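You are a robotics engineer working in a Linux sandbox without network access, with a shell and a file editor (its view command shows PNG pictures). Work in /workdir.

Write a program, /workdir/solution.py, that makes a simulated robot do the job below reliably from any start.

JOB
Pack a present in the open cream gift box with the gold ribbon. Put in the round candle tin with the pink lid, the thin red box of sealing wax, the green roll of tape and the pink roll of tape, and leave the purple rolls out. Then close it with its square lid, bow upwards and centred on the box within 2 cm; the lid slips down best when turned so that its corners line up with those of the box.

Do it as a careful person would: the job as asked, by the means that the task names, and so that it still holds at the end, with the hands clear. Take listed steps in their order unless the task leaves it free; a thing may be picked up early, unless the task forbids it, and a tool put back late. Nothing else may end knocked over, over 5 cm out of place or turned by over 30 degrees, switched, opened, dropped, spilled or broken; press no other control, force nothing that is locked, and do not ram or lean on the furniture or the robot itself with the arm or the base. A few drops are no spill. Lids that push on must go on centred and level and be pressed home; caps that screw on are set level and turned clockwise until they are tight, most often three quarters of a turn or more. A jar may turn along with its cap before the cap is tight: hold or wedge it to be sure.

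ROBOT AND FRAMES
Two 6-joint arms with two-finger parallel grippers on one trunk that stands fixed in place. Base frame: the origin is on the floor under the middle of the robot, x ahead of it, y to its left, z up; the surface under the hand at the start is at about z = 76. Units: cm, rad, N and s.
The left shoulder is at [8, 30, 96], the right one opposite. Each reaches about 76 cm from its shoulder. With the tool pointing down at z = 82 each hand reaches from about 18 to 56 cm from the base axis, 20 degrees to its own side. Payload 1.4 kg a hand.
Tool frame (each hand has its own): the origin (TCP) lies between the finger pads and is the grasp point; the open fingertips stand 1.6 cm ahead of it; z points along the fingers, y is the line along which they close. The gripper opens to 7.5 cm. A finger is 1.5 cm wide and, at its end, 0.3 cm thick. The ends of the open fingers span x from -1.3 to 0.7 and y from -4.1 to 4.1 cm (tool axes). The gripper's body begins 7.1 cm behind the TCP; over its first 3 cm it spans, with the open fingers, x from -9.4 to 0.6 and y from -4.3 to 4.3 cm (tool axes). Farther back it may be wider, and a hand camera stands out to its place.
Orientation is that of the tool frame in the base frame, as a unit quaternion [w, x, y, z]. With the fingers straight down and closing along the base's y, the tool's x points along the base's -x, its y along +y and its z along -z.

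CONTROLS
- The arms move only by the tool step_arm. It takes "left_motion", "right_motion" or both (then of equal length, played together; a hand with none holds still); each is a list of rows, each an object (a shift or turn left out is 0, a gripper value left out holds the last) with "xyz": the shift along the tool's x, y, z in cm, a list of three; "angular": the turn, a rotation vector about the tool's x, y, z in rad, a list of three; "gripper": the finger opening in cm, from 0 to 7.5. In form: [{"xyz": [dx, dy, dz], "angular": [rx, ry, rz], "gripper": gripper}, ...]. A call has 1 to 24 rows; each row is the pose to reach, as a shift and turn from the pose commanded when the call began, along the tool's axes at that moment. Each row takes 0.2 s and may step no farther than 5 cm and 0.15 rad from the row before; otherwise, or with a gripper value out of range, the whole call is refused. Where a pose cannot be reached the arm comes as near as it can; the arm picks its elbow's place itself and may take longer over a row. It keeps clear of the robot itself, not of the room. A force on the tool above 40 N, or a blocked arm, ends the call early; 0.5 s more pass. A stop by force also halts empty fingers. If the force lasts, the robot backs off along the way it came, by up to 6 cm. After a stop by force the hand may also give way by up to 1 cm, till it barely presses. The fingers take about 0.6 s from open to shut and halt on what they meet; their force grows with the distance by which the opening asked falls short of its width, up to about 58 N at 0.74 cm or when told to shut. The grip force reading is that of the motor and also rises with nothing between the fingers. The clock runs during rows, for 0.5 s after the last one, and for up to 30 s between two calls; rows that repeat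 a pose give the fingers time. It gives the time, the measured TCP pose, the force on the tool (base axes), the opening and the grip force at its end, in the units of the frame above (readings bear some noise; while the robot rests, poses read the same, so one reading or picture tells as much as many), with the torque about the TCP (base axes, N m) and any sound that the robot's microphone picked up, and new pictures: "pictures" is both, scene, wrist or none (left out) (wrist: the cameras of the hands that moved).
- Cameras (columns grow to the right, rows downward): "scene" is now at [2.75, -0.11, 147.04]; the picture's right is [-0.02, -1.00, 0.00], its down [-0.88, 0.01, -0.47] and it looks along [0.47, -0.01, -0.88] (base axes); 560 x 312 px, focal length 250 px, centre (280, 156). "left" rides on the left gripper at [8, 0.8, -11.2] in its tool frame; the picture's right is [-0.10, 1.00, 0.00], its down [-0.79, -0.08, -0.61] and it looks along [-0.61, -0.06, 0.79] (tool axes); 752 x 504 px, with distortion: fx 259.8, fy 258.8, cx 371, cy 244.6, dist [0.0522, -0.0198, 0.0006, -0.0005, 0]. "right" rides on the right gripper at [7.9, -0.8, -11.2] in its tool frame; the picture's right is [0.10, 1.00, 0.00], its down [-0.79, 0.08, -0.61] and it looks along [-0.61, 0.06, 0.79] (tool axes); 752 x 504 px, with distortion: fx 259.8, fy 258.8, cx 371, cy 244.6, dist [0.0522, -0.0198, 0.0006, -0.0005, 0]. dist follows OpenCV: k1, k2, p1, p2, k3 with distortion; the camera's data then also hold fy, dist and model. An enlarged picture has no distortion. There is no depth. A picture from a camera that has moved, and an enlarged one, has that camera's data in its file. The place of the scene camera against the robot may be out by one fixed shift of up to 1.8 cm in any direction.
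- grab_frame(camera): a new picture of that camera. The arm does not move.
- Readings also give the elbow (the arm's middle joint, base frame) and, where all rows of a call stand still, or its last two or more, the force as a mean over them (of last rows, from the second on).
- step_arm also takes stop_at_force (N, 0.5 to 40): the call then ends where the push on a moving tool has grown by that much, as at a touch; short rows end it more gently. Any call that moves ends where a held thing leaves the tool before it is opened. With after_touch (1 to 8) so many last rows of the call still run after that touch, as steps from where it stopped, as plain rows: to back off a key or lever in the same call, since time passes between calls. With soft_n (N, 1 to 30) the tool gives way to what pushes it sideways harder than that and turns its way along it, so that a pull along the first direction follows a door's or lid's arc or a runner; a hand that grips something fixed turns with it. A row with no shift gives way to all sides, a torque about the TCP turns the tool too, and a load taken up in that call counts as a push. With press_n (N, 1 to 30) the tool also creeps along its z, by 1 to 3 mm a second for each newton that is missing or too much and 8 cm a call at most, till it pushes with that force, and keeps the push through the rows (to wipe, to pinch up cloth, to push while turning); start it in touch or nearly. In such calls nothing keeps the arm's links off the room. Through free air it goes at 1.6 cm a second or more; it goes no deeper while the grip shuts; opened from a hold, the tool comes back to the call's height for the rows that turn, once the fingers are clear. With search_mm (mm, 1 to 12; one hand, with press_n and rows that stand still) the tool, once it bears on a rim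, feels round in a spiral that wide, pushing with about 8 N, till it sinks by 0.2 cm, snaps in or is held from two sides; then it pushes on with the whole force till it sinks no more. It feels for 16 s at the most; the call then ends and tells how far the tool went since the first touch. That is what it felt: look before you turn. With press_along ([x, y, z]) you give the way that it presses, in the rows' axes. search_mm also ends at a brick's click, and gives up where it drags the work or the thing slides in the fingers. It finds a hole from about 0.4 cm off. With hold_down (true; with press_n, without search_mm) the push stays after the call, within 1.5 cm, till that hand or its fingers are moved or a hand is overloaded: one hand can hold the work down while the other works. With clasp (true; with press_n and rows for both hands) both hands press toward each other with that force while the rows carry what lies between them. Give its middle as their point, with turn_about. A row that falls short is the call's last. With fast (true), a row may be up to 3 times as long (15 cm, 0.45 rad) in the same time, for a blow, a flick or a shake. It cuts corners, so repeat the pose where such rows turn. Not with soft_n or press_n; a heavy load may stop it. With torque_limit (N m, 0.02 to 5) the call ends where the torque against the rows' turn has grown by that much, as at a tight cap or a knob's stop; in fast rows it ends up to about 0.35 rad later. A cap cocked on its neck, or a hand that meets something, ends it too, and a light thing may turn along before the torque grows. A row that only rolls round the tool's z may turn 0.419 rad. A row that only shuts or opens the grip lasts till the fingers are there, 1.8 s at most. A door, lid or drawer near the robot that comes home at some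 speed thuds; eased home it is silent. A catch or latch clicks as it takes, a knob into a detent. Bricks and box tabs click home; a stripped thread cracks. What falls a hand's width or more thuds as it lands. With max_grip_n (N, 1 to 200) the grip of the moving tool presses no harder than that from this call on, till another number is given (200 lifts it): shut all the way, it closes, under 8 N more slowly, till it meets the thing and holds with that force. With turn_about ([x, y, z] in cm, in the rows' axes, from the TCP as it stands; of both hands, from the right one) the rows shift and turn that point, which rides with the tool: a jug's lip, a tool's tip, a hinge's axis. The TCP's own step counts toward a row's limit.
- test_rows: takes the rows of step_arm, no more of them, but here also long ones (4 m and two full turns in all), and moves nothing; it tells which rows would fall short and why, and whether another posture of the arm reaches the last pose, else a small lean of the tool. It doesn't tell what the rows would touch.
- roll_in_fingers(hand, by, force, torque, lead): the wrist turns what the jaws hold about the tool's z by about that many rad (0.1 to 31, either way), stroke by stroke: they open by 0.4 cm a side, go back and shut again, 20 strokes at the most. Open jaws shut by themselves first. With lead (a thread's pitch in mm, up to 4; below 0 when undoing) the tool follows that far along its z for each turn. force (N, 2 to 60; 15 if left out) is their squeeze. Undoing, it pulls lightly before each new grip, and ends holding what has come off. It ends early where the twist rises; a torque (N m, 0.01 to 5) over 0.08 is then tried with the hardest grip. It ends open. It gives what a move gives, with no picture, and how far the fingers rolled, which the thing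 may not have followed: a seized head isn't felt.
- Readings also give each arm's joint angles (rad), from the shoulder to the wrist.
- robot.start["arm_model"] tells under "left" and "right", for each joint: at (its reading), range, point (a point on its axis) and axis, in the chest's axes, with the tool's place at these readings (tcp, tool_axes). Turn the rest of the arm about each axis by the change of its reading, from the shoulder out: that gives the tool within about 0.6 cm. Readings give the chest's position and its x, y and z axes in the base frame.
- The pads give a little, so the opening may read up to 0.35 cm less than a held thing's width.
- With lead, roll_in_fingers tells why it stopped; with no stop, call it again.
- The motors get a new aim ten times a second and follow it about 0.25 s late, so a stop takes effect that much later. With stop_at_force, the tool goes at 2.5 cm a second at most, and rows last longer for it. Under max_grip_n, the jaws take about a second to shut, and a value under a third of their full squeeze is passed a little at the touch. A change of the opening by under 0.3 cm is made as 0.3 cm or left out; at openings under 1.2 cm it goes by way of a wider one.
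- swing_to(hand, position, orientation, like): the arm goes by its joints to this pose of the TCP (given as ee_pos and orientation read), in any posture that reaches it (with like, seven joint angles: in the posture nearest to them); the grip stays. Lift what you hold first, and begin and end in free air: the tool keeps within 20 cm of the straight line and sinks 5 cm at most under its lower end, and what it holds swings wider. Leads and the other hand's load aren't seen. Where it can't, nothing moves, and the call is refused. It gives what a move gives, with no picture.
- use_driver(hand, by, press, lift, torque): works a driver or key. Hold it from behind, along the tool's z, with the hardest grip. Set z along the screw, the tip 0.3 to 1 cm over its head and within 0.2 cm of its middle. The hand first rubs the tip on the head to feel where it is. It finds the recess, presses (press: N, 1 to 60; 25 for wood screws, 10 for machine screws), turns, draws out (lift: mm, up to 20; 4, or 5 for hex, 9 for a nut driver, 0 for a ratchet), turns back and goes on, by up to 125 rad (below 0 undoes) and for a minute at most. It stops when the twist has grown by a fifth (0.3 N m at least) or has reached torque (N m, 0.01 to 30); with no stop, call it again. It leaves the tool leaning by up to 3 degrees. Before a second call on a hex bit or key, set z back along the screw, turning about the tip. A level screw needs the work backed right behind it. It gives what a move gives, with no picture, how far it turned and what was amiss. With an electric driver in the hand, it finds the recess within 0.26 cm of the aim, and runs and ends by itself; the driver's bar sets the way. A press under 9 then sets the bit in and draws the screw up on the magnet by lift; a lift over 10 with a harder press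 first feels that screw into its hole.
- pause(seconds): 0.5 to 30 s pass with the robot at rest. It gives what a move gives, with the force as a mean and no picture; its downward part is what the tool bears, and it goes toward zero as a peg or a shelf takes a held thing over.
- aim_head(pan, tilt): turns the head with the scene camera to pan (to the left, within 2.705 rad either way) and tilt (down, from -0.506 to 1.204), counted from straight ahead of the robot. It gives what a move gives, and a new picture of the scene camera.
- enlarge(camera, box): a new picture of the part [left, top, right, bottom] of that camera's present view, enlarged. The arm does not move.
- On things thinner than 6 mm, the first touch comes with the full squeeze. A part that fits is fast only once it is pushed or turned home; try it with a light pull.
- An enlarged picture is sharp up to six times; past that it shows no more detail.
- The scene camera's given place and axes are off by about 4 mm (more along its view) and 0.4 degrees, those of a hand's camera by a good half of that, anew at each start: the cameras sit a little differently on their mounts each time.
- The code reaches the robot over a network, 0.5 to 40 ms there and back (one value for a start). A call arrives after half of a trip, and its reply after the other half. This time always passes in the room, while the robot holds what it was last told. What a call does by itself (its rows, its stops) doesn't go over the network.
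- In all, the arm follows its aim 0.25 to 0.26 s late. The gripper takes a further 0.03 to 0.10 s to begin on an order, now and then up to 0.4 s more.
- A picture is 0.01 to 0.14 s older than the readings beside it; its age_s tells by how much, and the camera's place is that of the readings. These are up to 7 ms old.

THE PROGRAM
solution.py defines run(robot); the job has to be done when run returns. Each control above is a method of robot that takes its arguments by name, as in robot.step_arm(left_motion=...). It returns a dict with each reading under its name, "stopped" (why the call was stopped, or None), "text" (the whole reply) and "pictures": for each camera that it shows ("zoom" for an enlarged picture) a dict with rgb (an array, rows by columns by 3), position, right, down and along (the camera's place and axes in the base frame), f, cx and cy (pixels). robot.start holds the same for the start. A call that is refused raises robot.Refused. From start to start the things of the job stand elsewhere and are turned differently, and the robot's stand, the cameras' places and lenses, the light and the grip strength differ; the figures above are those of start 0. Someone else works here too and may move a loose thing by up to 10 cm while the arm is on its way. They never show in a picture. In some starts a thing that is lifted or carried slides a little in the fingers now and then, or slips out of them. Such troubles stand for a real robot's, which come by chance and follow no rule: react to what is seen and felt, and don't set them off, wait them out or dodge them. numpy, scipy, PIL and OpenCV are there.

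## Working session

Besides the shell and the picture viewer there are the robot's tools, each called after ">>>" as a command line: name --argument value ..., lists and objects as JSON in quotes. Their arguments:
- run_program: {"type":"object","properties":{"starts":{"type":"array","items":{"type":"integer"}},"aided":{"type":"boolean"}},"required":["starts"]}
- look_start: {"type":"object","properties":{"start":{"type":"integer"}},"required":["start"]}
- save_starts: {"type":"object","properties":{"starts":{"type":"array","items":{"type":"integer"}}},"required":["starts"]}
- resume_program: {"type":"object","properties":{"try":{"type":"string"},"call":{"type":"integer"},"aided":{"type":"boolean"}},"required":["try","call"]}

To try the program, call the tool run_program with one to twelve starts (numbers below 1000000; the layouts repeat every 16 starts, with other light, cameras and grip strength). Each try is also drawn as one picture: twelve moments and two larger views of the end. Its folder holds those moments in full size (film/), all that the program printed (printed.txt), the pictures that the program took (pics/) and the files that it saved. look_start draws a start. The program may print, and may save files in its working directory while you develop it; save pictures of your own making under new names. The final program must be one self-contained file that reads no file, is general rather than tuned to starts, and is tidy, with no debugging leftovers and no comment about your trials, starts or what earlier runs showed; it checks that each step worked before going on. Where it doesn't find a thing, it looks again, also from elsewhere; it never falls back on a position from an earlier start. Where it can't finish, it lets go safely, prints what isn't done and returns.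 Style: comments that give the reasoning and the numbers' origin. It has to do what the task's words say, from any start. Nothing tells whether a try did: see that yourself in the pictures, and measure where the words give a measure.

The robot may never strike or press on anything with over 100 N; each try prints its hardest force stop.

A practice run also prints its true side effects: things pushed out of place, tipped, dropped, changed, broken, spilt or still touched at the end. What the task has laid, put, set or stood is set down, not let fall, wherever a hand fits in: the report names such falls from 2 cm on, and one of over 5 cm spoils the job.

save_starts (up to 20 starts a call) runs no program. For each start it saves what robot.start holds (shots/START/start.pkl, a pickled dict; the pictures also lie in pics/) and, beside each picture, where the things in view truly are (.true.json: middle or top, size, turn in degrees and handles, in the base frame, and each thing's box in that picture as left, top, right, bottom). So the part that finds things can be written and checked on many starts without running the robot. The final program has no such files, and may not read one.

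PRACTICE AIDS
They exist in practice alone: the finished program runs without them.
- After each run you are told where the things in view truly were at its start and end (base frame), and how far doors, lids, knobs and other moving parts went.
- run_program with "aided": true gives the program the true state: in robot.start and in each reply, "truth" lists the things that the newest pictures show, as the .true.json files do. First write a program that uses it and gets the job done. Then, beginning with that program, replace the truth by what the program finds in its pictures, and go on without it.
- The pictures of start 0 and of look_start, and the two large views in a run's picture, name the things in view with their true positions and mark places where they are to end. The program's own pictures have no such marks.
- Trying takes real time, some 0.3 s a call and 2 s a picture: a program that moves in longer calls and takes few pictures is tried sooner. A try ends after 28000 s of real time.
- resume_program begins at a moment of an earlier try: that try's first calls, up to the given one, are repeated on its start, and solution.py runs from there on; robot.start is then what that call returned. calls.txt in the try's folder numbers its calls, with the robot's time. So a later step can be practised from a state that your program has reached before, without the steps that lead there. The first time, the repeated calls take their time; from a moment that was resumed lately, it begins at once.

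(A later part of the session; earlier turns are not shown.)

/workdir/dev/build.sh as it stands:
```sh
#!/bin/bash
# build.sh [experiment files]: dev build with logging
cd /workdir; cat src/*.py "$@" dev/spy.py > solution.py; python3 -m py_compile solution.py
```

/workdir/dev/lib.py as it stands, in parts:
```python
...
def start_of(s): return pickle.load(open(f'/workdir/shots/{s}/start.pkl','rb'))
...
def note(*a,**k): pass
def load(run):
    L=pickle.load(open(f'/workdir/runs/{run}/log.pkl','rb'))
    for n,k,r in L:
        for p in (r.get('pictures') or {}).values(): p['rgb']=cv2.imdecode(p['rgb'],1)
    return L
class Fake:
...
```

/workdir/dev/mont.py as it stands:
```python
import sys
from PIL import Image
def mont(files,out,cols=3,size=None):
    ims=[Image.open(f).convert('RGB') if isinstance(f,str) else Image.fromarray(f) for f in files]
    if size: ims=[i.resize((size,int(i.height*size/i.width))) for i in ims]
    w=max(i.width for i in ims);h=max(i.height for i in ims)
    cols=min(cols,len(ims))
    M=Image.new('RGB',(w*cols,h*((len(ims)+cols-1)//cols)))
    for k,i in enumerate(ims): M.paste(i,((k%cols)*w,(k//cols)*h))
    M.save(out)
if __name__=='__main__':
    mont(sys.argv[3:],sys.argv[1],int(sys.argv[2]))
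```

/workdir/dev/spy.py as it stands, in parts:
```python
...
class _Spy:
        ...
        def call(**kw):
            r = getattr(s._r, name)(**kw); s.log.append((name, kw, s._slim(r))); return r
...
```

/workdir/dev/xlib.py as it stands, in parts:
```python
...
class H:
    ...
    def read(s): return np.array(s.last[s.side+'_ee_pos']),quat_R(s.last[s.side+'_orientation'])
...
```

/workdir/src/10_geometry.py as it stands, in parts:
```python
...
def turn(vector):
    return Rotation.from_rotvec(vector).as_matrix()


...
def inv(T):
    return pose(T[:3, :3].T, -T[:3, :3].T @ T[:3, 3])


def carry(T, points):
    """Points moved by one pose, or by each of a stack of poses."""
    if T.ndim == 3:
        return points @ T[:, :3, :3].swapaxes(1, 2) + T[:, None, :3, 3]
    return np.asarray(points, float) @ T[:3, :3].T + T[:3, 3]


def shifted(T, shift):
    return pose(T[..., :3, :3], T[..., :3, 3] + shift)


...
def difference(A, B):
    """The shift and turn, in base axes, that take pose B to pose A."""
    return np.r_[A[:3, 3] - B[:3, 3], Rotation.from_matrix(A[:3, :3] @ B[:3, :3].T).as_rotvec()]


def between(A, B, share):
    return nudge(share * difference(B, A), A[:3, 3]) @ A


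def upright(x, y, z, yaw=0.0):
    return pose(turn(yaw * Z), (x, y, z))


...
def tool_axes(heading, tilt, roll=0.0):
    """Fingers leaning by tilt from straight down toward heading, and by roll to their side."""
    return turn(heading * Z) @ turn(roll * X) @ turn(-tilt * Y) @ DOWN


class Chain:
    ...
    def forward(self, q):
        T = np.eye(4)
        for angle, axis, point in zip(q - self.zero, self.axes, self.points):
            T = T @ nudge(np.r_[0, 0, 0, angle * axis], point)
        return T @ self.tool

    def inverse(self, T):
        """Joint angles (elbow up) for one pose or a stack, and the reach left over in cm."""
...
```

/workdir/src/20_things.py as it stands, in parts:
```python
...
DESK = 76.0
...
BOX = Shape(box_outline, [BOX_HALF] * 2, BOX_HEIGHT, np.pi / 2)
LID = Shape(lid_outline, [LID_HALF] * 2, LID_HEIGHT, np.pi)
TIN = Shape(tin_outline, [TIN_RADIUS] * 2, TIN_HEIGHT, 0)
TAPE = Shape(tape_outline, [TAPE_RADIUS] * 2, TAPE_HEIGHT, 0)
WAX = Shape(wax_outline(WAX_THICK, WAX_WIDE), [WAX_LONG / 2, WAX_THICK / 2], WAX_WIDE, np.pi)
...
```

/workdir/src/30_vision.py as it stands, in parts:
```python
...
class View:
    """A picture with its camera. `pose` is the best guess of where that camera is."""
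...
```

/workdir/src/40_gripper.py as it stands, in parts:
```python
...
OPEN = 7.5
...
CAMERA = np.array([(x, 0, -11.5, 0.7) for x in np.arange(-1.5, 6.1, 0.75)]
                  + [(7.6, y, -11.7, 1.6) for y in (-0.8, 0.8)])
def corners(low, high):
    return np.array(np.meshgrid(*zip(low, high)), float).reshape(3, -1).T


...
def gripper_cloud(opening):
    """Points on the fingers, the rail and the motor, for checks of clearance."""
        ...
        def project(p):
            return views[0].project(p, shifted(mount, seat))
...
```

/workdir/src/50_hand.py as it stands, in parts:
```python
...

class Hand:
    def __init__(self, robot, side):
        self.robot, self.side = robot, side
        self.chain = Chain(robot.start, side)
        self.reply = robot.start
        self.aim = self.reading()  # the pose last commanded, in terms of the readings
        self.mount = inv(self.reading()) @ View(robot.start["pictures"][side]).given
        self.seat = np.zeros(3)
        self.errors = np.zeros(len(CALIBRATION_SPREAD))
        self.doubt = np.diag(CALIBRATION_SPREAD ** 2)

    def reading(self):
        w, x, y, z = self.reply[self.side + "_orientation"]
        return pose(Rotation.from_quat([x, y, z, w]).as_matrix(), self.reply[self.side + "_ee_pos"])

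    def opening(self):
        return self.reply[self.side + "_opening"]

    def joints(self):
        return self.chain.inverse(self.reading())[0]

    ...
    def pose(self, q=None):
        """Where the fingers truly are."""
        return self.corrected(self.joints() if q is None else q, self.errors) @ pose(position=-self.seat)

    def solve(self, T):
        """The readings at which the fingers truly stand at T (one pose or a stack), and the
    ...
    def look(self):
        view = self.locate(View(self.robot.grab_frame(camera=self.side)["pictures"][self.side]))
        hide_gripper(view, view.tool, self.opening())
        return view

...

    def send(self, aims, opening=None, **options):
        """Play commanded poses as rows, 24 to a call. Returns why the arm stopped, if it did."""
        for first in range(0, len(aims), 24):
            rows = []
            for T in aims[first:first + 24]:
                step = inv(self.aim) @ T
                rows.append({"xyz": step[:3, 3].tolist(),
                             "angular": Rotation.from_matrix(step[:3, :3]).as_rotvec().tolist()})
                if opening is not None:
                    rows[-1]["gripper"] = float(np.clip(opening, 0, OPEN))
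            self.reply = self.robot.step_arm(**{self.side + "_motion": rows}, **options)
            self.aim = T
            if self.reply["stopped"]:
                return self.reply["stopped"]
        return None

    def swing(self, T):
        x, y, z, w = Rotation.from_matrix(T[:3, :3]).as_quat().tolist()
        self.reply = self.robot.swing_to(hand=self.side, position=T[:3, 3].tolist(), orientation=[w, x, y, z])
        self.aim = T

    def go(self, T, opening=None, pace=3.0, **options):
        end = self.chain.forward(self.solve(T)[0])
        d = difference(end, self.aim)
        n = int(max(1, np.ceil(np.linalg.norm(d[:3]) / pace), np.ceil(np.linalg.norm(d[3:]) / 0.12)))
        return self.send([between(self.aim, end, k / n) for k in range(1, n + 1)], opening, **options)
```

```bash
cd /workdir && python3 - <<'E'
p='src/50_hand.py'; s=open(p).read()
a=s.index('    def send(')
s=s[:a]+'''    def send(self, aims, opening=None, **options):
        """Play commanded poses as rows, 24 to a call. Raises Setback if a call is cut short."""
        for first in range(0, len(aims), 24):
            rows = []
            for T in aims[first:first + 24]:
                step = inv(self.aim) @ T
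                rows.append({"xyz": step[:3, 3].tolist(),
                             "angular": Rotation.from_matrix(step[:3, :3]).as_rotvec().tolist()})
                if opening is not None:
                    rows[-1]["gripper"] = float(np.clip(opening, 0, OPEN))
            self.reply = self.robot.step_arm(**{self.side + "_motion": rows}, **options)
            self.aim = T
            if self.reply["stopped"]:
                note('STOPPED', self.reply["stopped"])
                self.aim, self.sag = self.reading(), np.zeros(6)
                raise Setback(self.reply["stopped"])

    def play(self, postures, opening=None, pace=3.5):
        """Pass through these joint readings, at most `pace` cm to a row.

        Friction lets each joint trail its command by a dead band, so the command leads by as
        much. Whatever trails beyond the band is sag, and is added too.
        """
        q, aims = self.joints(), [self.aim]
        lead = self.chain.inverse(self.aim)[0] - q
        drag = np.clip(lead - self.sag, -DEAD_BAND, DEAD_BAND)
        self.sag = np.clip(lead - drag, -2.5 * DEAD_BAND, 2.5 * DEAD_BAND)
        for posture in postures:
            drag = np.clip(drag + STICKINESS * (posture - q), -DEAD_BAND, DEAD_BAND)
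            q, start, end = posture, aims[-1], self.chain.forward(posture + drag + self.sag)
            rows = steps(start, end, pace + 1, 0.14)
            aims += [between(start, end, k / rows) for k in range(1, rows + 1)]
        self.send(aims[1:], opening)

    def within_reach(self, T):
        """T, leaning outward as far as the arm needs to get there."""
        out = T[:3, 3] - self.chain.base
        axis = np.cross(out, Z) / np.hypot(*out[:2])
        leaning = pose(turn(np.radians(np.arange(50))[:, None] * axis) @ T[:3, :3], T[:3, 3])
        return leaning[np.minimum(self.solve(leaning)[1], 0).argmax()]

    def aloft(self, T):
        """T, raised until the hand and its load pass over everything."""
        points = np.vstack([gripper_cloud(OPEN), CAMERA[:, :3] + (1.5, 0, 1.5)]
                           + ([carry(inv(self.grip), self.load.hull)] if self.load else []))
        for _ in range(3):
            T = self.within_reach(shifted(T, max(CLEAR_HEIGHT - carry(T, points)[:, 2].min(), 0) * Z))
        return T

    def line(self, start, end, pace):
        rows = steps(start, end, pace, 0.1)
        return [self.solve(self.within_reach(between(start, end, k / rows)))[0] for k in range(1, rows + 1)]

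    def glide(self, T, opening=None, pace=2.0):
        self.play(self.line(self.pose(), T, pace), opening, pace)

    def travel(self, T, opening=None):
        """Rise, swing across by the joints, and come down to T."""
        up, over = self.aloft(self.pose()), self.aloft(T)
        start, end = self.solve(up)[0], self.solve(over)[0]
        rows = max(steps(up, over, 3.0, 0.11), int(np.abs(end - start).max() / 0.11))
        across = [self.solve(self.aloft(self.pose(q)))[0] for q in np.linspace(start, end, rows + 1)[1:]]
        self.play(self.line(self.pose(), up, 2.0) + across + self.line(over, T, 2.0), opening)

    def settle(self, T, tolerance=0.12, tries=5):
        """Creep onto T. Returns how far off the hand stays, which is much only if it is blocked."""
        target = self.solve(self.within_reach(T))[0]
        for attempt in range(tries + 1):
            miss = difference(self.pose(), self.pose(target))
            if attempt == tries or np.linalg.norm(miss * [1, 1, 0.7, 6, 6, 6]) < tolerance:
                note('  settle', attempt, miss[:3], np.degrees(miss[3:]))
                return miss[:3]
            self.play([target])

    def set_opening(self, opening):
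        self.send([self.aim] * 3, opening)

    def shut(self, force):
        """Grip with this force, and return the opening at which the fingers came to rest."""
        self.send([self.aim] * 6, 0, max_grip_n=force)
        return self.opening()

    def park(self):
        """Off to the side, where the arm hides nothing from the head."""
        side = 1 if self.side == "left" else -1
        T = pose(tool_axes(0.26 * side, 0.2), (30, 42 * side, 96))
        if np.linalg.norm(difference(self.pose(), T)) > 4:
            self.travel(T, None if self.load else OPEN)
'''
s=s.replace('''

class Hand:''','''# How far each joint trails its command through friction, and how much more than a small step
# must be commanded within that band; both fitted to the readings after small random steps.
DEAD_BAND = np.array([0.004, 0.012, 0.005, 0.004, 0.005, 0.004])
STICKINESS = np.array([0.7, 3.0, 1.0, 0.7, 1.5, 1.0])
CLEAR_HEIGHT = DESK + 13.5  # over the box (9.7) and the rack of stickers behind it (11.8)


class Setback(Exception):
    """A step didn't work out; the job has to look again."""


def steps(A, B, shift, angle):
    apart = difference(A, B)
    return 1 + int(max(np.linalg.norm(apart[:3]) / shift, np.linalg.norm(apart[3:]) / angle))


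class Hand:''')
s=s.replace('''        self.seat = np.zeros(3)
''','''        self.sag = np.zeros(6)
        self.load = self.grip = None  # the shape that it holds, and the tool's pose in its frame
        self.seat = np.zeros(3)
''')
open(p,'w').write(s)
E
cat > dev/e4.py <<'E'
SH={'gift box':BOX,'box lid':LID,'washi tape roll':TAPE,'rose tin lid':TIN,'sealing wax box':WAX}
def true_things(tr):
    return [(SH[t['name']],upright(*t['centre'][:2],76,np.radians(t['yaw']+90))) for t in tr if t['name'] in SH]
def zoom(robot,whole,points):
    px=whole.project(points); H,W=whole.tone.shape
    lo,hi=px.min(0),px.max(0); k=np.clip(((hi-lo)/[W,H]).max(),1/6,1)
    size=k*np.array([W,H]); c=np.clip((lo+hi)/2-size/2,0,[W,H]-size)
    return View(robot.enlarge(camera='scene',box=np.round(np.r_[c,c+size]).astype(int).tolist())['pictures']['zoom'])
def run(robot):
    L,R=Hand(robot,'left'),Hand(robot,'right')
    L.park(); R.park()
    r=robot.aim_head(pan=-.05,tilt=1.); whole=View(r['pictures']['scene'])
    things=true_things(r['truth']); note(truth=r['truth'])
    zoom(robot,whole,corners((20,-48,76),(70,42,80)))
    tin=[T for s,T in things if s is TIN][0]
    for s,T in things+[(TAPE,shifted(tin,[12,-3,0]))]:
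        zoom(robot,whole,carry(T,corners((-s.half[0]-2,-s.half[1]-2,0),(s.half[0]+2,s.half[1]+2,s.height))))
    box=[T for s,T in things if s is BOX][0]; lid=[T for s,T in things if s is LID][0]
    for H,other in ((L,tin),(R,lid)):
        for T,back,hd,tl,ro,z in ((box,7,0,10,0,94),(box,9,50,15,0,93),(other,7,-45,15,0,92),(other,9,0,35,0,91),(box,9,-20,15,20,94)):
            d=T[:3,3]-H.chain.base; h=np.arctan2(d[1],d[0])+np.radians(hd)
            P=pose(tool_axes(h,np.radians(tl),np.radians(ro)),[*(T[:2,3]-back*np.array([np.cos(h),np.sin(h)])),z])
            H.travel(P); note('miss',difference(H.pose(),H.within_reach(P))[:3]); H.settle(P); H.look()
        H.park()
E
dev/build.sh dev/e4.py
```

```text
(no output)
```

>>> run_program --starts '[1,5,6,8,15,18,26,41]' --aided true

```text
start 1: the program crashed; ended at 6 s after 4 calls; force stops 0; side effects: none; picture: runs/009_start1/film.png
truly, at the start (base frame, cm): rose candle tin middle [60.0, 13.0, 76.8], turned -90.0 degrees; gift box middle [58.4, -4.6, 80.8], turned 59.0 degrees; sealing wax box middle [41.6, 1.6, 78.3], turned 151.0 degrees; washi tape roll middle [35.0, -8.2, 76.7], turned 160.0 degrees; washi tape roll middle [38.4, -18.8, 76.7], turned 74.0 degrees; box lid middle [52.5, -39.3, 78.6], turned -92.0 degrees; polishing block middle [55.0, 35.0, 78.6], turned -90.0 degrees; polish tin lid middle [55.0, 44.5, 78.3], turned -90.0 degrees; beeswax polish tin middle [55.0, 44.5, 77.3], turned -90.0 degrees; tape drawer middle [53.0, -31.0, 65.9], slid to 0.0 (shut 0.0, open 30.0); sticker pack middle [64.6, -25.5, 81.7], turned -90.0 degrees; eraser middle [63.5, 27.5, 76.6], turned -20.0 degrees; card drawer middle [53.0, 23.3, 65.9], slid to 0.0 (shut 0.0, open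 30.0); rose tin lid middle [60.0, 13.0, 77.4], turned -90.0 degrees; sticker pack middle [67.4, -25.0, 81.9], turned -90.0 degrees; sticker pack middle [68.8, -24.5, 82.1], turned -90.0 degrees
truly, at the end (base frame, cm): rose candle tin middle [60.0, 13.0, 76.8], turned -90.0 degrees; gift box middle [58.4, -4.6, 80.8], turned 59.0 degrees; sealing wax box middle [41.6, 1.6, 78.3], turned 151.0 degrees; washi tape roll middle [35.0, -8.2, 76.7], turned 160.0 degrees; washi tape roll middle [38.4, -18.8, 76.7], turned 74.0 degrees; box lid middle [52.5, -39.3, 78.6], turned -92.0 degrees; polish tin lid middle [55.0, 44.5, 78.3], turned -90.0 degrees; beeswax polish tin middle [55.0, 44.5, 77.3], turned -90.0 degrees; polishing block middle [55.0, 35.0, 78.6], turned -90.0 degrees; duster middle [58.5, 57.5, 80.6], turned 0.0 degrees; tape drawer middle [53.0, -31.0, 65.9], slid to 0.0 (shut 0.0, open 30.0); kraft card middle [65.0, -47.0, 76.0], turned -93.0 degrees; sticker pack middle [64.6, -25.5, 81.7], turned -90.0 degrees; eraser middle [63.5, 27.5, 76.6], turned -20.0 degrees; card drawer middle [53.0, 23.3, 65.9], slid to 0.0 (shut 0.0, open 30.0); wooden rubber stamp middle [64.0, -60.0, 79.9], turned -90.0 degrees
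truly, parts that move: tape drawer slides from 0 (shut) to 300 (open) mm: 0 at the start, 0 to 0 on the way, 0 at the end; card drawer slides from 0 (shut) to 300 (open) mm: 0 at the start, 0 to 0 on the way, 0 at the end
Traceback (most recent call last):
  File "solution.py", line 916, in run
    _run(_SPY[0])
    ~~~~^^^^^^^^^
  File "solution.py", line 882, in run
    tin=[T for s,T in things if s is TIN][0]
        ~~~~~~~~~~~~~~~~~~~~~~~~~~~~~~~~~^^^
IndexError: list index out of range

start 5: the program ran to its end; ended at 73 s after 64 calls; force stops 0; side effects: none; picture: runs/009_start5/film.png
truly, at the start (base frame, cm): rose candle tin middle [60.0, 18.0, 76.8], turned -90.0 degrees; gift box middle [55.3, -7.7, 80.8], turned -92.0 degrees; sealing wax box middle [49.5, 20.1, 78.3], turned 140.0 degrees; washi tape roll middle [44.3, 4.4, 76.7], turned -21.0 degrees; washi tape roll middle [37.1, 5.0, 76.7], turned 161.0 degrees; box lid middle [40.4, -30.9, 78.6], turned -124.0 degrees; rose tin lid middle [60.0, 18.0, 77.4], turned -90.0 degrees; card drawer middle [53.0, 28.3, 65.9], slid to 0.0 (shut 0.0, open 30.0); tape drawer middle [53.0, -26.0, 65.9], slid to 0.0 (shut 0.0, open 30.0); eraser middle [63.5, 32.5, 76.6], turned -20.0 degrees; polish tin lid middle [55.0, 49.5, 78.3], turned -90.0 degrees; beeswax polish tin middle [55.0, 49.5, 77.3], turned -90.0 degrees; sticker pack middle [64.6, -20.5, 81.7], turned -90.0 degrees; sticker pack middle [67.4, -20.0, 81.9], turned -90.0 degrees; kraft card middle [65.0, -42.0, 76.0], turned -93.0 degrees; sticker pack middle [68.8, -19.5, 82.1], turned -90.0 degrees
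truly, at the end (base frame, cm): rose candle tin middle [60.0, 18.0, 76.8], turned -90.0 degrees; gift box middle [55.3, -7.7, 80.8], turned -92.0 degrees; sealing wax box middle [49.5, 20.1, 78.3], turned 140.0 degrees; washi tape roll middle [44.3, 4.4, 76.7], turned -21.0 degrees; washi tape roll middle [37.1, 5.0, 76.7], turned 161.0 degrees; box lid middle [40.4, -30.9, 78.6], turned -124.0 degrees; polishing block middle [55.0, 40.0, 78.6], turned -90.0 degrees; polish tin lid middle [55.0, 49.5, 78.3], turned -90.0 degrees; beeswax polish tin middle [55.0, 49.5, 77.3], turned -90.0 degrees; duster middle [58.5, 62.5, 80.6], turned 0.0 degrees; eraser middle [63.5, 32.5, 76.6], turned -20.0 degrees; wooden rubber stamp middle [64.0, -55.0, 79.9], turned -90.0 degrees; card drawer middle [53.0, 28.3, 65.9], slid to 0.0 (shut 0.0, open 30.0); kraft card middle [65.0, -42.0, 76.0], turned -93.0 degrees; tape drawer middle [53.0, -26.0, 65.9], slid to 0.0 (shut 0.0, open 30.0); rose tin lid middle [60.0, 18.0, 77.4], turned -90.0 degrees
truly, parts that move: card drawer slides from 0 (shut) to 300 (open) mm: 0 at the start, 0 to 0 on the way, 0 at the end; tape drawer slides from 0 (shut) to 300 (open) mm: 0 at the start, 0 to 0 on the way, 0 at the end; bow notebook cover turns from 0 (shut) to 180 (open) degrees: -0 at the start, -0 to -0 on the way, -0 at the end

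start 6: the program crashed; ended at 6 s after 4 calls; force stops 0; side effects: none; picture: runs/009_start6/film.png
truly, at the start (base frame, cm): rose candle tin middle [60.0, 18.0, 76.8], turned -90.0 degrees; gift box middle [59.9, 0.0, 80.8], turned 138.0 degrees; sealing wax box middle [46.3, 27.6, 78.3], turned -101.0 degrees; washi tape roll middle [37.2, 12.9, 76.7], turned -71.0 degrees; washi tape roll middle [39.3, -2.1, 76.7], turned -13.0 degrees; box lid middle [46.9, -21.5, 78.6], turned -74.0 degrees; rose tin lid middle [60.0, 18.0, 77.4], turned -90.0 degrees; card drawer middle [53.0, 28.3, 65.9], slid to 0.0 (shut 0.0, open 30.0); tape drawer middle [53.0, -26.0, 65.9], slid to 0.0 (shut 0.0, open 30.0); polish tin lid middle [55.0, 49.5, 78.3], turned -90.0 degrees; eraser middle [63.5, 32.5, 76.6], turned -20.0 degrees; beeswax polish tin middle [55.0, 49.5, 77.3], turned -90.0 degrees; sticker pack middle [64.6, -20.5, 81.7], turned -90.0 degrees; sticker pack middle [67.4, -20.0, 81.9], turned -90.0 degrees; kraft card middle [65.0, -42.0, 76.0], turned -93.0 degrees; sticker pack middle [68.8, -19.5, 82.1], turned -90.0 degrees
truly, at the end (base frame, cm): rose candle tin middle [60.0, 18.0, 76.8], turned -90.0 degrees; gift box middle [59.9, 0.0, 80.8], turned 138.0 degrees; sealing wax box middle [46.3, 27.6, 78.3], turned -101.0 degrees; washi tape roll middle [37.2, 12.9, 76.7], turned -71.0 degrees; washi tape roll middle [39.3, -2.1, 76.7], turned -13.0 degrees; box lid middle [46.9, -21.5, 78.6], turned -74.0 degrees; polishing block middle [55.0, 40.0, 78.6], turned -90.0 degrees; polish tin lid middle [55.0, 49.5, 78.3], turned -90.0 degrees; beeswax polish tin middle [55.0, 49.5, 77.3], turned -90.0 degrees; duster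 middle [58.5, 62.5, 80.6], turned 0.0 degrees; kraft card middle [65.0, -42.0, 76.0], turned -93.0 degrees; eraser middle [63.5, 32.5, 76.6], turned -20.0 degrees; wooden rubber stamp middle [64.0, -55.0, 79.9], turned -90.0 degrees; card drawer middle [53.0, 28.3, 65.9], slid to 0.0 (shut 0.0, open 30.0); tape drawer middle [53.0, -26.0, 65.9], slid to 0.0 (shut 0.0, open 30.0); sticker pack middle [64.6, -20.5, 81.7], turned -90.0 degrees
truly, parts that move: card drawer slides from 0 (shut) to 300 (open) mm: 0 at the start, 0 to 0 on the way, 0 at the end; tape drawer slides from 0 (shut) to 300 (open) mm: 0 at the start, 0 to 0 on the way, 0 at the end
Traceback (most recent call last):
  File "solution.py", line 916, in run
    _run(_SPY[0])
    ~~~~^^^^^^^^^
  File "solution.py", line 882, in run
    tin=[T for s,T in things if s is TIN][0]
        ~~~~~~~~~~~~~~~~~~~~~~~~~~~~~~~~~^^^
IndexError: list index out of range

start 8: the program crashed; ended at 6 s after 4 calls; force stops 0; side effects: none; picture: runs/009_start8/film.png
truly, at the start (base frame, cm): rose candle tin middle [50.0, 13.0, 76.8], turned -90.0 degrees; gift box middle [39.0, -10.4, 80.8], turned 53.0 degrees; sealing wax box middle [42.1, 16.5, 78.3], turned -171.0 degrees; washi tape roll middle [24.6, 13.2, 76.7], turned 91.0 degrees; washi tape roll middle [25.8, -12.7, 76.7], turned -68.0 degrees; box lid middle [34.0, -33.2, 78.6], turned -24.0 degrees; polishing block middle [45.0, 35.0, 78.6], turned -90.0 degrees; sticker pack middle [54.6, -25.5, 81.7], turned -90.0 degrees; polish tin lid middle [45.0, 44.5, 78.3], turned -90.0 degrees; eraser middle [53.5, 27.5, 76.6], turned -20.0 degrees; beeswax polish tin middle [45.0, 44.5, 77.3], turned -90.0 degrees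; sticker pack middle [57.4, -25.0, 81.9], turned -90.0 degrees; sticker pack middle [58.8, -24.5, 82.1], turned -90.0 degrees; rose tin lid middle [50.0, 13.0, 77.4], turned -90.0 degrees; sticker pack middle [60.2, -23.7, 81.7], turned -90.0 degrees; tape drawer middle [43.0, -31.0, 65.9], slid to 0.0 (shut 0.0, open 30.0)
truly, at the end (base frame, cm): rose candle tin middle [50.0, 13.0, 76.8], turned -90.0 degrees; gift box middle [39.0, -10.4, 80.8], turned 53.0 degrees; sealing wax box middle [42.1, 16.5, 78.3], turned -171.0 degrees; washi tape roll middle [24.6, 13.2, 76.7], turned 91.0 degrees; washi tape roll middle [25.8, -12.7, 76.7], turned -68.0 degrees; box lid middle [34.0, -33.2, 78.6], turned -24.0 degrees; polish tin lid middle [45.0, 44.5, 78.3], turned -90.0 degrees; beeswax polish tin middle [45.0, 44.5, 77.3], turned -90.0 degrees; polishing block middle [45.0, 35.0, 78.6], turned -90.0 degrees; duster middle [48.5, 57.5, 80.6], turned 0.0 degrees; kraft card middle [55.0, -47.0, 76.0], turned -93.0 degrees; eraser middle [53.5, 27.5, 76.6], turned -20.0 degrees; sticker pack middle [54.6, -25.5, 81.7], turned -90.0 degrees; wooden rubber stamp middle [54.0, -60.0, 79.9], turned -90.0 degrees; tape drawer middle [43.0, -31.0, 65.9], slid to 0.0 (shut 0.0, open 30.0); tester pad middle [58.8, 37.0, 76.3], turned -86.0 degrees
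truly, parts that move: tape drawer slides from 0 (shut) to 300 (open) mm: 0 at the start, 0 to 0 on the way, 0 at the end
Traceback (most recent call last):
  File "solution.py", line 916, in run
    _run(_SPY[0])
    ~~~~^^^^^^^^^
  File "solution.py", line 882, in run
    tin=[T for s,T in things if s is TIN][0]
        ~~~~~~~~~~~~~~~~~~~~~~~~~~~~~~~~~^^^
IndexError: list index out of range

start 15: the program ran to its end; ended at 57 s after 46 calls; force stops 0; side effects: none; picture: runs/009_start15/film.png
truly, at the start (base frame, cm): rose candle tin middle [55.0, 23.0, 76.8], turned -90.0 degrees; gift box middle [49.2, 6.5, 80.8], turned -114.0 degrees; sealing wax box middle [35.1, 30.6, 78.3], turned 48.0 degrees; washi tape roll middle [32.5, 15.5, 76.7], turned -165.0 degrees; washi tape roll middle [33.4, -10.2, 76.7], turned -15.0 degrees; box lid middle [40.6, -26.0, 78.6], turned 61.0 degrees; rose tin lid middle [55.0, 23.0, 77.4], turned -90.0 degrees; polishing block middle [50.0, 45.0, 78.6], turned -90.0 degrees; eraser middle [58.5, 37.5, 76.6], turned -20.0 degrees; card drawer middle [48.0, 33.3, 65.9], slid to 0.0 (shut 0.0, open 30.0); kraft card middle [60.0, -37.0, 76.0], turned -93.0 degrees; sticker pack middle [59.6, -15.5, 81.7], turned -90.0 degrees; tape drawer middle [48.0, -21.0, 65.9], slid to 0.0 (shut 0.0, open 30.0); sticker pack middle [62.4, -15.0, 81.9], turned -90.0 degrees; polish tin lid middle [50.0, 54.5, 78.3], turned -90.0 degrees; beeswax polish tin middle [50.0, 54.5, 77.3], turned -90.0 degrees
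truly, at the end (base frame, cm): rose candle tin middle [55.0, 23.0, 76.8], turned -90.0 degrees; gift box middle [49.2, 6.5, 80.8], turned -114.0 degrees; sealing wax box middle [35.1, 30.6, 78.3], turned 48.0 degrees; washi tape roll middle [32.5, 15.5, 76.7], turned -165.0 degrees; washi tape roll middle [33.4, -10.2, 76.7], turned -15.0 degrees; box lid middle [40.6, -26.0, 78.6], turned 61.0 degrees; polishing block middle [50.0, 45.0, 78.6], turned -90.0 degrees; polish tin lid middle [50.0, 54.5, 78.3], turned -90.0 degrees; beeswax polish tin middle [50.0, 54.5, 77.3], turned -90.0 degrees; wooden rubber stamp middle [59.0, -50.0, 79.9], turned -90.0 degrees; eraser middle [58.5, 37.5, 76.6], turned -20.0 degrees; duster middle [53.5, 67.5, 80.6], turned 0.0 degrees; card drawer middle [48.0, 33.3, 65.9], slid to 0.0 (shut 0.0, open 30.0); kraft card middle [60.0, -37.0, 76.0], turned -93.0 degrees; rose tin lid middle [55.0, 23.0, 77.4], turned -90.0 degrees; tester pad middle [63.8, 47.0, 76.3], turned -86.0 degrees
truly, parts that move: card drawer slides from 0 (shut) to 300 (open) mm: 0 at the start, 0 to 0 on the way, 0 at the end; tape drawer slides from 0 (shut) to 300 (open) mm: 0 at the start, 0 to 0 on the way, 0 at the end

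start 18: the program crashed; ended at 6 s after 4 calls; force stops 0; side effects: none; picture: runs/009_start18/film.png
truly, at the start (base frame, cm): rose candle tin middle [50.0, 18.0, 76.8], turned -90.0 degrees; gift box middle [49.2, 0.3, 80.8], turned -152.0 degrees; sealing wax box middle [27.0, 26.1, 78.3], turned -154.0 degrees; washi tape roll middle [28.4, 11.6, 76.7], turned 37.0 degrees; washi tape roll middle [27.0, -2.1, 76.7], turned 34.0 degrees; box lid middle [32.8, -21.7, 78.6], turned 82.0 degrees; polishing block middle [45.0, 40.0, 78.6], turned -90.0 degrees; eraser middle [53.5, 32.5, 76.6], turned -20.0 degrees; sticker pack middle [54.6, -20.5, 81.7], turned -90.0 degrees; rose tin lid middle [50.0, 18.0, 77.4], turned -90.0 degrees; sticker pack middle [57.4, -20.0, 81.9], turned -90.0 degrees; polish tin lid middle [45.0, 49.5, 78.3], turned -90.0 degrees; sticker pack middle [58.8, -19.5, 82.1], turned -90.0 degrees; kraft card middle [55.0, -42.0, 76.0], turned -93.0 degrees; card drawer middle [43.0, 28.3, 65.9], slid to 0.0 (shut 0.0, open 30.0); tape drawer middle [43.0, -26.0, 65.9], slid to 0.0 (shut 0.0, open 30.0)
truly, at the end (base frame, cm): rose candle tin middle [50.0, 18.0, 76.8], turned -90.0 degrees; gift box middle [49.2, 0.3, 80.8], turned -152.0 degrees; sealing wax box middle [27.0, 26.1, 78.3], turned -154.0 degrees; washi tape roll middle [28.4, 11.6, 76.7], turned 37.0 degrees; washi tape roll middle [27.0, -2.1, 76.7], turned 34.0 degrees; box lid middle [32.8, -21.7, 78.6], turned 82.0 degrees; polishing block middle [45.0, 40.0, 78.6], turned -90.0 degrees; polish tin lid middle [45.0, 49.5, 78.3], turned -90.0 degrees; beeswax polish tin middle [45.0, 49.5, 77.3], turned -90.0 degrees; duster middle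 [48.5, 62.5, 80.6], turned 0.0 degrees; eraser middle [53.5, 32.5, 76.6], turned -20.0 degrees; kraft card middle [55.0, -42.0, 76.0], turned -93.0 degrees; wooden rubber stamp middle [54.0, -55.0, 79.9], turned -90.0 degrees; tester pad middle [58.8, 42.0, 76.3], turned -86.0 degrees; card drawer middle [43.0, 28.3, 65.9], slid to 0.0 (shut 0.0, open 30.0); sticker pack middle [54.6, -20.5, 81.7], turned -90.0 degrees
truly, parts that move: card drawer slides from 0 (shut) to 300 (open) mm: 0 at the start, 0 to 0 on the way, 0 at the end; tape drawer slides from 0 (shut) to 300 (open) mm: 0 at the start, 0 to 0 on the way, 0 at the end
Traceback (most recent call last):
  File "solution.py", line 916, in run
    _run(_SPY[0])
    ~~~~^^^^^^^^^
  File "solution.py", line 882, in run
    tin=[T for s,T in things if s is TIN][0]
        ~~~~~~~~~~~~~~~~~~~~~~~~~~~~~~~~~^^^
IndexError: list index out of range

start 26: the program crashed; ended at 6 s after 4 calls; force stops 0; side effects: none; picture: runs/009_start26/film.png
truly, at the start (base frame, cm): gift box middle [52.8, -6.9, 80.8], turned 96.0 degrees; sealing wax box middle [47.8, 10.7, 78.3], turned 128.0 degrees; washi tape roll middle [35.5, 4.3, 76.7], turned 120.0 degrees; washi tape roll middle [40.4, -9.5, 76.7], turned -115.0 degrees; box lid middle [40.5, -28.9, 78.6], turned 54.0 degrees; polishing block middle [55.0, 35.0, 78.6], turned -90.0 degrees; polish tin lid middle [55.0, 44.5, 78.3], turned -90.0 degrees; beeswax polish tin middle [55.0, 44.5, 77.3], turned -90.0 degrees; tape drawer middle [53.0, -31.0, 65.9], slid to 0.0 (shut 0.0, open 30.0); sticker pack middle [64.6, -25.5, 81.7], turned -90.0 degrees; eraser middle [63.5, 27.5, 76.6], turned -20.0 degrees; card drawer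 middle [53.0, 23.3, 65.9], slid to 0.0 (shut 0.0, open 30.0); sticker pack middle [67.4, -25.0, 81.9], turned -90.0 degrees; rose tin lid middle [60.0, 13.0, 77.4], turned -90.0 degrees; sticker pack middle [68.8, -24.5, 82.1], turned -90.0 degrees; duster middle [58.5, 57.5, 80.6], turned 0.0 degrees
truly, at the end (base frame, cm): rose candle tin middle [60.0, 13.0, 76.8], turned -90.0 degrees; gift box middle [52.8, -6.9, 80.8], turned 96.0 degrees; sealing wax box middle [47.8, 10.7, 78.3], turned 128.0 degrees; washi tape roll middle [35.5, 4.3, 76.7], turned 120.0 degrees; washi tape roll middle [40.4, -9.5, 76.7], turned -115.0 degrees; box lid middle [40.5, -28.9, 78.6], turned 54.0 degrees; polish tin lid middle [55.0, 44.5, 78.3], turned -90.0 degrees; beeswax polish tin middle [55.0, 44.5, 77.3], turned -90.0 degrees; polishing block middle [55.0, 35.0, 78.6], turned -90.0 degrees; duster middle [58.5, 57.5, 80.6], turned 0.0 degrees; tape drawer middle [53.0, -31.0, 65.9], slid to 0.0 (shut 0.0, open 30.0); kraft card middle [65.0, -47.0, 76.0], turned -93.0 degrees; sticker pack middle [64.6, -25.5, 81.7], turned -90.0 degrees; eraser middle [63.5, 27.5, 76.6], turned -20.0 degrees; wooden rubber stamp middle [64.0, -60.0, 79.9], turned -90.0 degrees; card drawer middle [53.0, 23.3, 65.9], slid to 0.0 (shut 0.0, open 30.0)
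truly, parts that move: tape drawer slides from 0 (shut) to 300 (open) mm: 0 at the start, 0 to 0 on the way, 0 at the end; card drawer slides from 0 (shut) to 300 (open) mm: 0 at the start, 0 to 0 on the way, 0 at the end
Traceback (most recent call last):
  File "solution.py", line 916, in run
    _run(_SPY[0])
    ~~~~^^^^^^^^^
  File "solution.py", line 882, in run
    tin=[T for s,T in things if s is TIN][0]
        ~~~~~~~~~~~~~~~~~~~~~~~~~~~~~~~~~^^^
IndexError: list index out of range

start 41: the program crashed; ended at 26 s after 26 calls; force stops 1, the hardest at 40 N; side effects: none; picture: runs/009_start41/film.png
truly, at the start (base frame, cm): rose candle tin middle [60.0, 18.0, 76.8], turned -90.0 degrees; gift box middle [57.9, 2.3, 80.8], turned -99.0 degrees; sealing wax box middle [46.9, 23.7, 78.3], turned -85.0 degrees; washi tape roll middle [38.5, 4.9, 76.7], turned -109.0 degrees; washi tape roll middle [38.8, -7.6, 76.7], turned -34.0 degrees; box lid middle [46.1, -33.6, 78.6], turned -166.0 degrees; polishing block middle [55.0, 40.0, 78.6], turned -90.0 degrees; rose tin lid middle [60.0, 18.0, 77.4], turned -90.0 degrees; card drawer middle [53.0, 28.3, 65.9], slid to 0.0 (shut 0.0, open 30.0); tape drawer middle [53.0, -26.0, 65.9], slid to 0.0 (shut 0.0, open 30.0); polish tin lid middle [55.0, 49.5, 78.3], turned -90.0 degrees; eraser middle [63.5, 32.5, 76.6], turned -20.0 degrees; beeswax polish tin middle [55.0, 49.5, 77.3], turned -90.0 degrees; sticker pack middle [64.6, -20.5, 81.7], turned -90.0 degrees; sticker pack middle [67.4, -20.0, 81.9], turned -90.0 degrees; kraft card middle [65.0, -42.0, 76.0], turned -93.0 degrees
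truly, at the end (base frame, cm): rose candle tin middle [60.0, 18.0, 76.8], turned -90.0 degrees; gift box middle [57.9, 2.3, 80.8], turned -99.0 degrees; sealing wax box middle [46.9, 23.7, 78.3], turned -85.0 degrees; washi tape roll middle [38.5, 4.9, 76.7], turned -109.0 degrees; washi tape roll middle [38.8, -7.6, 76.7], turned -34.0 degrees; box lid middle [46.1, -33.6, 78.6], turned -166.0 degrees; rose tin lid middle [60.0, 18.0, 77.4], turned -90.0 degrees; eraser middle [63.5, 32.5, 76.6], turned -20.0 degrees; washi tape roll middle [72.0, 15.0, 76.7], turned -90.0 degrees; polishing block middle [55.0, 40.0, 78.6], turned -90.0 degrees; tester pad middle [68.8, 42.0, 76.3], turned -86.0 degrees; card drawer middle [53.0, 28.3, 65.9], slid to 0.0 (shut 0.0, open 30.0); polish tin lid middle [55.0, 49.5, 78.3], turned -90.0 degrees; beeswax polish tin middle [55.0, 49.5, 77.3], turned -90.0 degrees; blank card middle [83.0, 35.0, 76.0], turned -94.0 degrees; bow notebook cover middle [88.4, 16.0, 80.6], turned to -0.0 degrees (shut 0.0, open 180.0)
truly, parts that move: card drawer slides from 0 (shut) to 300 (open) mm: 0 at the start, 0 to 0 on the way, 0 at the end; tape drawer slides from 0 (shut) to 300 (open) mm: 0 at the start, 0 to 0 on the way, 0 at the end; bow notebook cover turns from 0 (shut) to 180 (open) degrees: -0 at the start, -0 to -0 on the way, -0 at the end
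Traceback (most recent call last):
  File "solution.py", line 916, in run
    _run(_SPY[0])
    ~~~~^^^^^^^^^
  File "solution.py", line 890, in run
    H.travel(P); note('miss',difference(H.pose(),H.within_reach(P))[:3]); H.settle(P); H.look()
    ~~~~~~~~^^^
  File "solution.py", line 700, in travel
    self.play(self.line(self.pose(), up, 2.0) + across + self.line(over, T, 2.0), opening)
    ~~~~~~~~~^^^^^^^^^^^^^^^^^^^^^^^^^^^^^^^^^^^^^^^^^^^^^^^^^^^^^^^^^^^^^^^^^^^^^^^^^^^^^
  File "solution.py", line 670, in play
    self.send(aims[1:], opening)
    ~~~~~~~~~^^^^^^^^^^^^^^^^^^^
  File "solution.py", line 653, in send
    raise Setback(self.reply["stopped"])
<run_path>.Setback: stopped in row 18 (left hand): the force on the tool passed its limit at 40 N (the readings are from after the stop); the commanded pose is now the measured one
```

```bash
cd /workdir && cat runs/009_start41/notes.txt | cut -c1-150; tail -8 runs/009_start41/calls.txt | cut -c1-250; head -20 runs/009_start5/notes.txt; python3 - <<'E'
exec(open('/workdir/dev/lib.py').read())
L=[e for e in load('009_start41') if e[0]=='step_arm']
H=Hand(Fake(start_of(9)),'left')
H.reply=L[-2][2]; A=H.reading(); print(L[-2][2]['left_joint angles'])
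for row in L[-1][1]['left_motion']:
    T=A@pose(turn(row['angular']),row['xyz']); print(T[:3,3],H.chain.inverse(T))
print(L[-1][2]['text'][:600])
E
```

```text
[12] miss [-0.2  -0.   -0.21]
[17]   settle 5 [ 1.07 -0.49  0.01] [-1.21 -2.44  0.07]
[19] miss [ 0.02 -0.   -1.01]
[24]   settle 5 [-0.16  0.25 -0.26] [0.4  0.6  0.16]
[26] STOPPED stopped in row 18 (left hand): the force on the tool passed its limit at 40 N (the readings are from after the stop); the commanded pose 
19 17.3 s step_arm
20 18.0 s step_arm
21 18.8 s step_arm
22 19.6 s step_arm
23 20.5 s step_arm
24 21.2 s step_arm
25 21.3 s grab_frame
26 26.2 s step_arm
[12] miss [-0.33 -0.1  -0.19]
[17]   settle 5 [-0.13  0.1  -0.89] [ 0.63  1.27 -0.27]
[19] miss [-0.05  0.01 -1.23]
[21]   settle 2 [-0.04 -0.01 -0.14] [0.01 0.25 0.12]
[23] miss [-0.03  0.09  0.12]
[28]   settle 5 [ 0.04  0.01 -0.12] [-0.09 -0.01  0.2 ]
[30] miss [-0.16 -0.13 -0.24]
[33]   settle 3 [ 0.08 -0.03  0.1 ] [ 0.06 -0.27  0.03]
[35] miss [-0.13 -0.23  0.61]
[36]   settle 1 [-0.    0.03  0.08] [-0.07 -0.37  0.14]
[39] miss [-0.5  -0.04 -0.23]
[43]   settle 4 [0.05 0.01 0.11] [-0.01 -0.09 -0.12]
[45] miss [-0.1  -0.09  0.11]
[49]   settle 4 [-0.03  0.02 -0.02] [-0.08 -0.08  0.16]
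[51] miss [ 0.36 -0.01  0.36]
[55]   settle 4 [0.02 0.03 0.04] [0.03 0.23 0.02]
[57] miss [ 0.12 -0.02  0.36]
[59]   settle 2 [-0.07  0.   -0.07] [-0.06 -0.02  0.16]
[61] miss [-0.01 -0.03 -0.17]
[62]   settle 1 [ 0.05  0.03 -0.09] [-0.01  0.1   0.1 ]
[0.618, 1.007, 0.0, 0.531, 1.316, 1.791, 0.988]
[49.39 -0.81 92.75] (array([0.62, 1.  , 0.54, 1.31, 1.79, 0.99]), np.float64(0.5827518282766988))
[49.76  0.85 92.63] (array([0.58, 1.01, 0.54, 1.32, 1.76, 0.87]), np.float64(0.5711654717261467))
[50.16  2.4  92.55] (array([0.55, 1.01, 0.54, 1.33, 1.73, 0.75]), np.float64(0.560311031573292))
[50.56  3.96 92.48] (array([0.52, 1.01, 0.53, 1.33, 1.71, 0.63]), np.float64(0.5498465844783809))
[50.97  5.54 92.43] (array([0.49, 1.01, 0.53, 1.34, 1.68, 0.52]), np.float64(0.53977576286821))
[51.38  7.11 92.38] (array([0.46, 1.01, 0.53, 1.35, 1.65, 0.4 ]), np.float64(0.5301015662506288))
[51.79  8.69 92.34] (array([0.43, 1.01, 0.52, 1.36, 1.63, 0.29]), np.float64(0.520826298326277))
[52.22 10.27 92.31] (array([0.4 , 1.02, 0.52, 1.36, 1.6 , 0.17]), np.float64(0.5119515145152675))
[52.65 11.85 92.27] (array([0.37, 1.02, 0.52, 1.37, 1.57, 0.05]), np.float64(0.503477980138662))
[53.08 13.41 92.24] (array([ 0.34,  1.02,  0.52,  1.38,  1.55, -0.06]), np.float64(0.49540563934831283))
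[53.52 14.96 92.2 ] (array([ 0.3 ,  1.02,  0.52,  1.38,  1.52, -0.18]), np.float64(0.48773359475370626))
[53.96 16.5  92.16] (array([ 0.27,  1.02,  0.51,  1.39,  1.49, -0.29]), np.float64(0.48046009754972374))
[54.41 18.01 92.11] (array([ 0.24,  1.03,  0.51,  1.4 ,  1.47, -0.41]), np.float64(0.47358254781561726))
[54.85 19.51 92.07] (array([ 0.21,  1.03,  0.51,  1.4 ,  1.44, -0.52]), np.float64(0.4670975045269401))
[55.29 20.98 92.03] (array([ 0.18,  1.03,  0.51,  1.41,  1.41, -0.64]), np.float64(0.461000704708745))
[55.73 22.42 91.99] (array([ 0.15,  1.03,  0.51,  1.42,  1.39, -0.76]), np.float64(0.4552870910572153))
[56.17 23.83 91.95] (array([ 0.12,  1.03,  0.5 ,  1.42,  1.36, -0.87]), np.float64(0.4499508472703866))
[56.16 23.83 91.95] (array([ 0.12,  1.03,  0.5 ,  1.42,  1.36, -0.87]), np.float64(0.44957220254976704))
time: 26.2
left_ee_pos: [60.59, 23.48, 90.24]
left_orientation: [0.189, 0.479, 0.857, -0.029]
left_contact_force: [6.8, 0.2, -1.0]
left_ft_torque: [0.01, -0.08, -0.01]
left_opening: 7.5
left_finger_force: 0.1
left_joint angles: [0.12, 1.059, 0.0, 0.541, 1.208, 1.374, -0.867]
left_elbow: [30.8, 26.99, 108.9]
right_ee_pos: [29.76, -42.2, 96.05]
right_orientation: [0.098, 0.13, 0.987, -0.014]
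right_contact_force: [-0.2, -0.3, -0.4]
right_ft_torque: [0.0, 0.05, 0.03]
right_opening: 7.5
right_finger_force: 0.0
right_joint angles: [-0.464, -0.035, 0.0, 1.92, 1.059, 1.532, -0.201]
right_elbow: [7.01,
```

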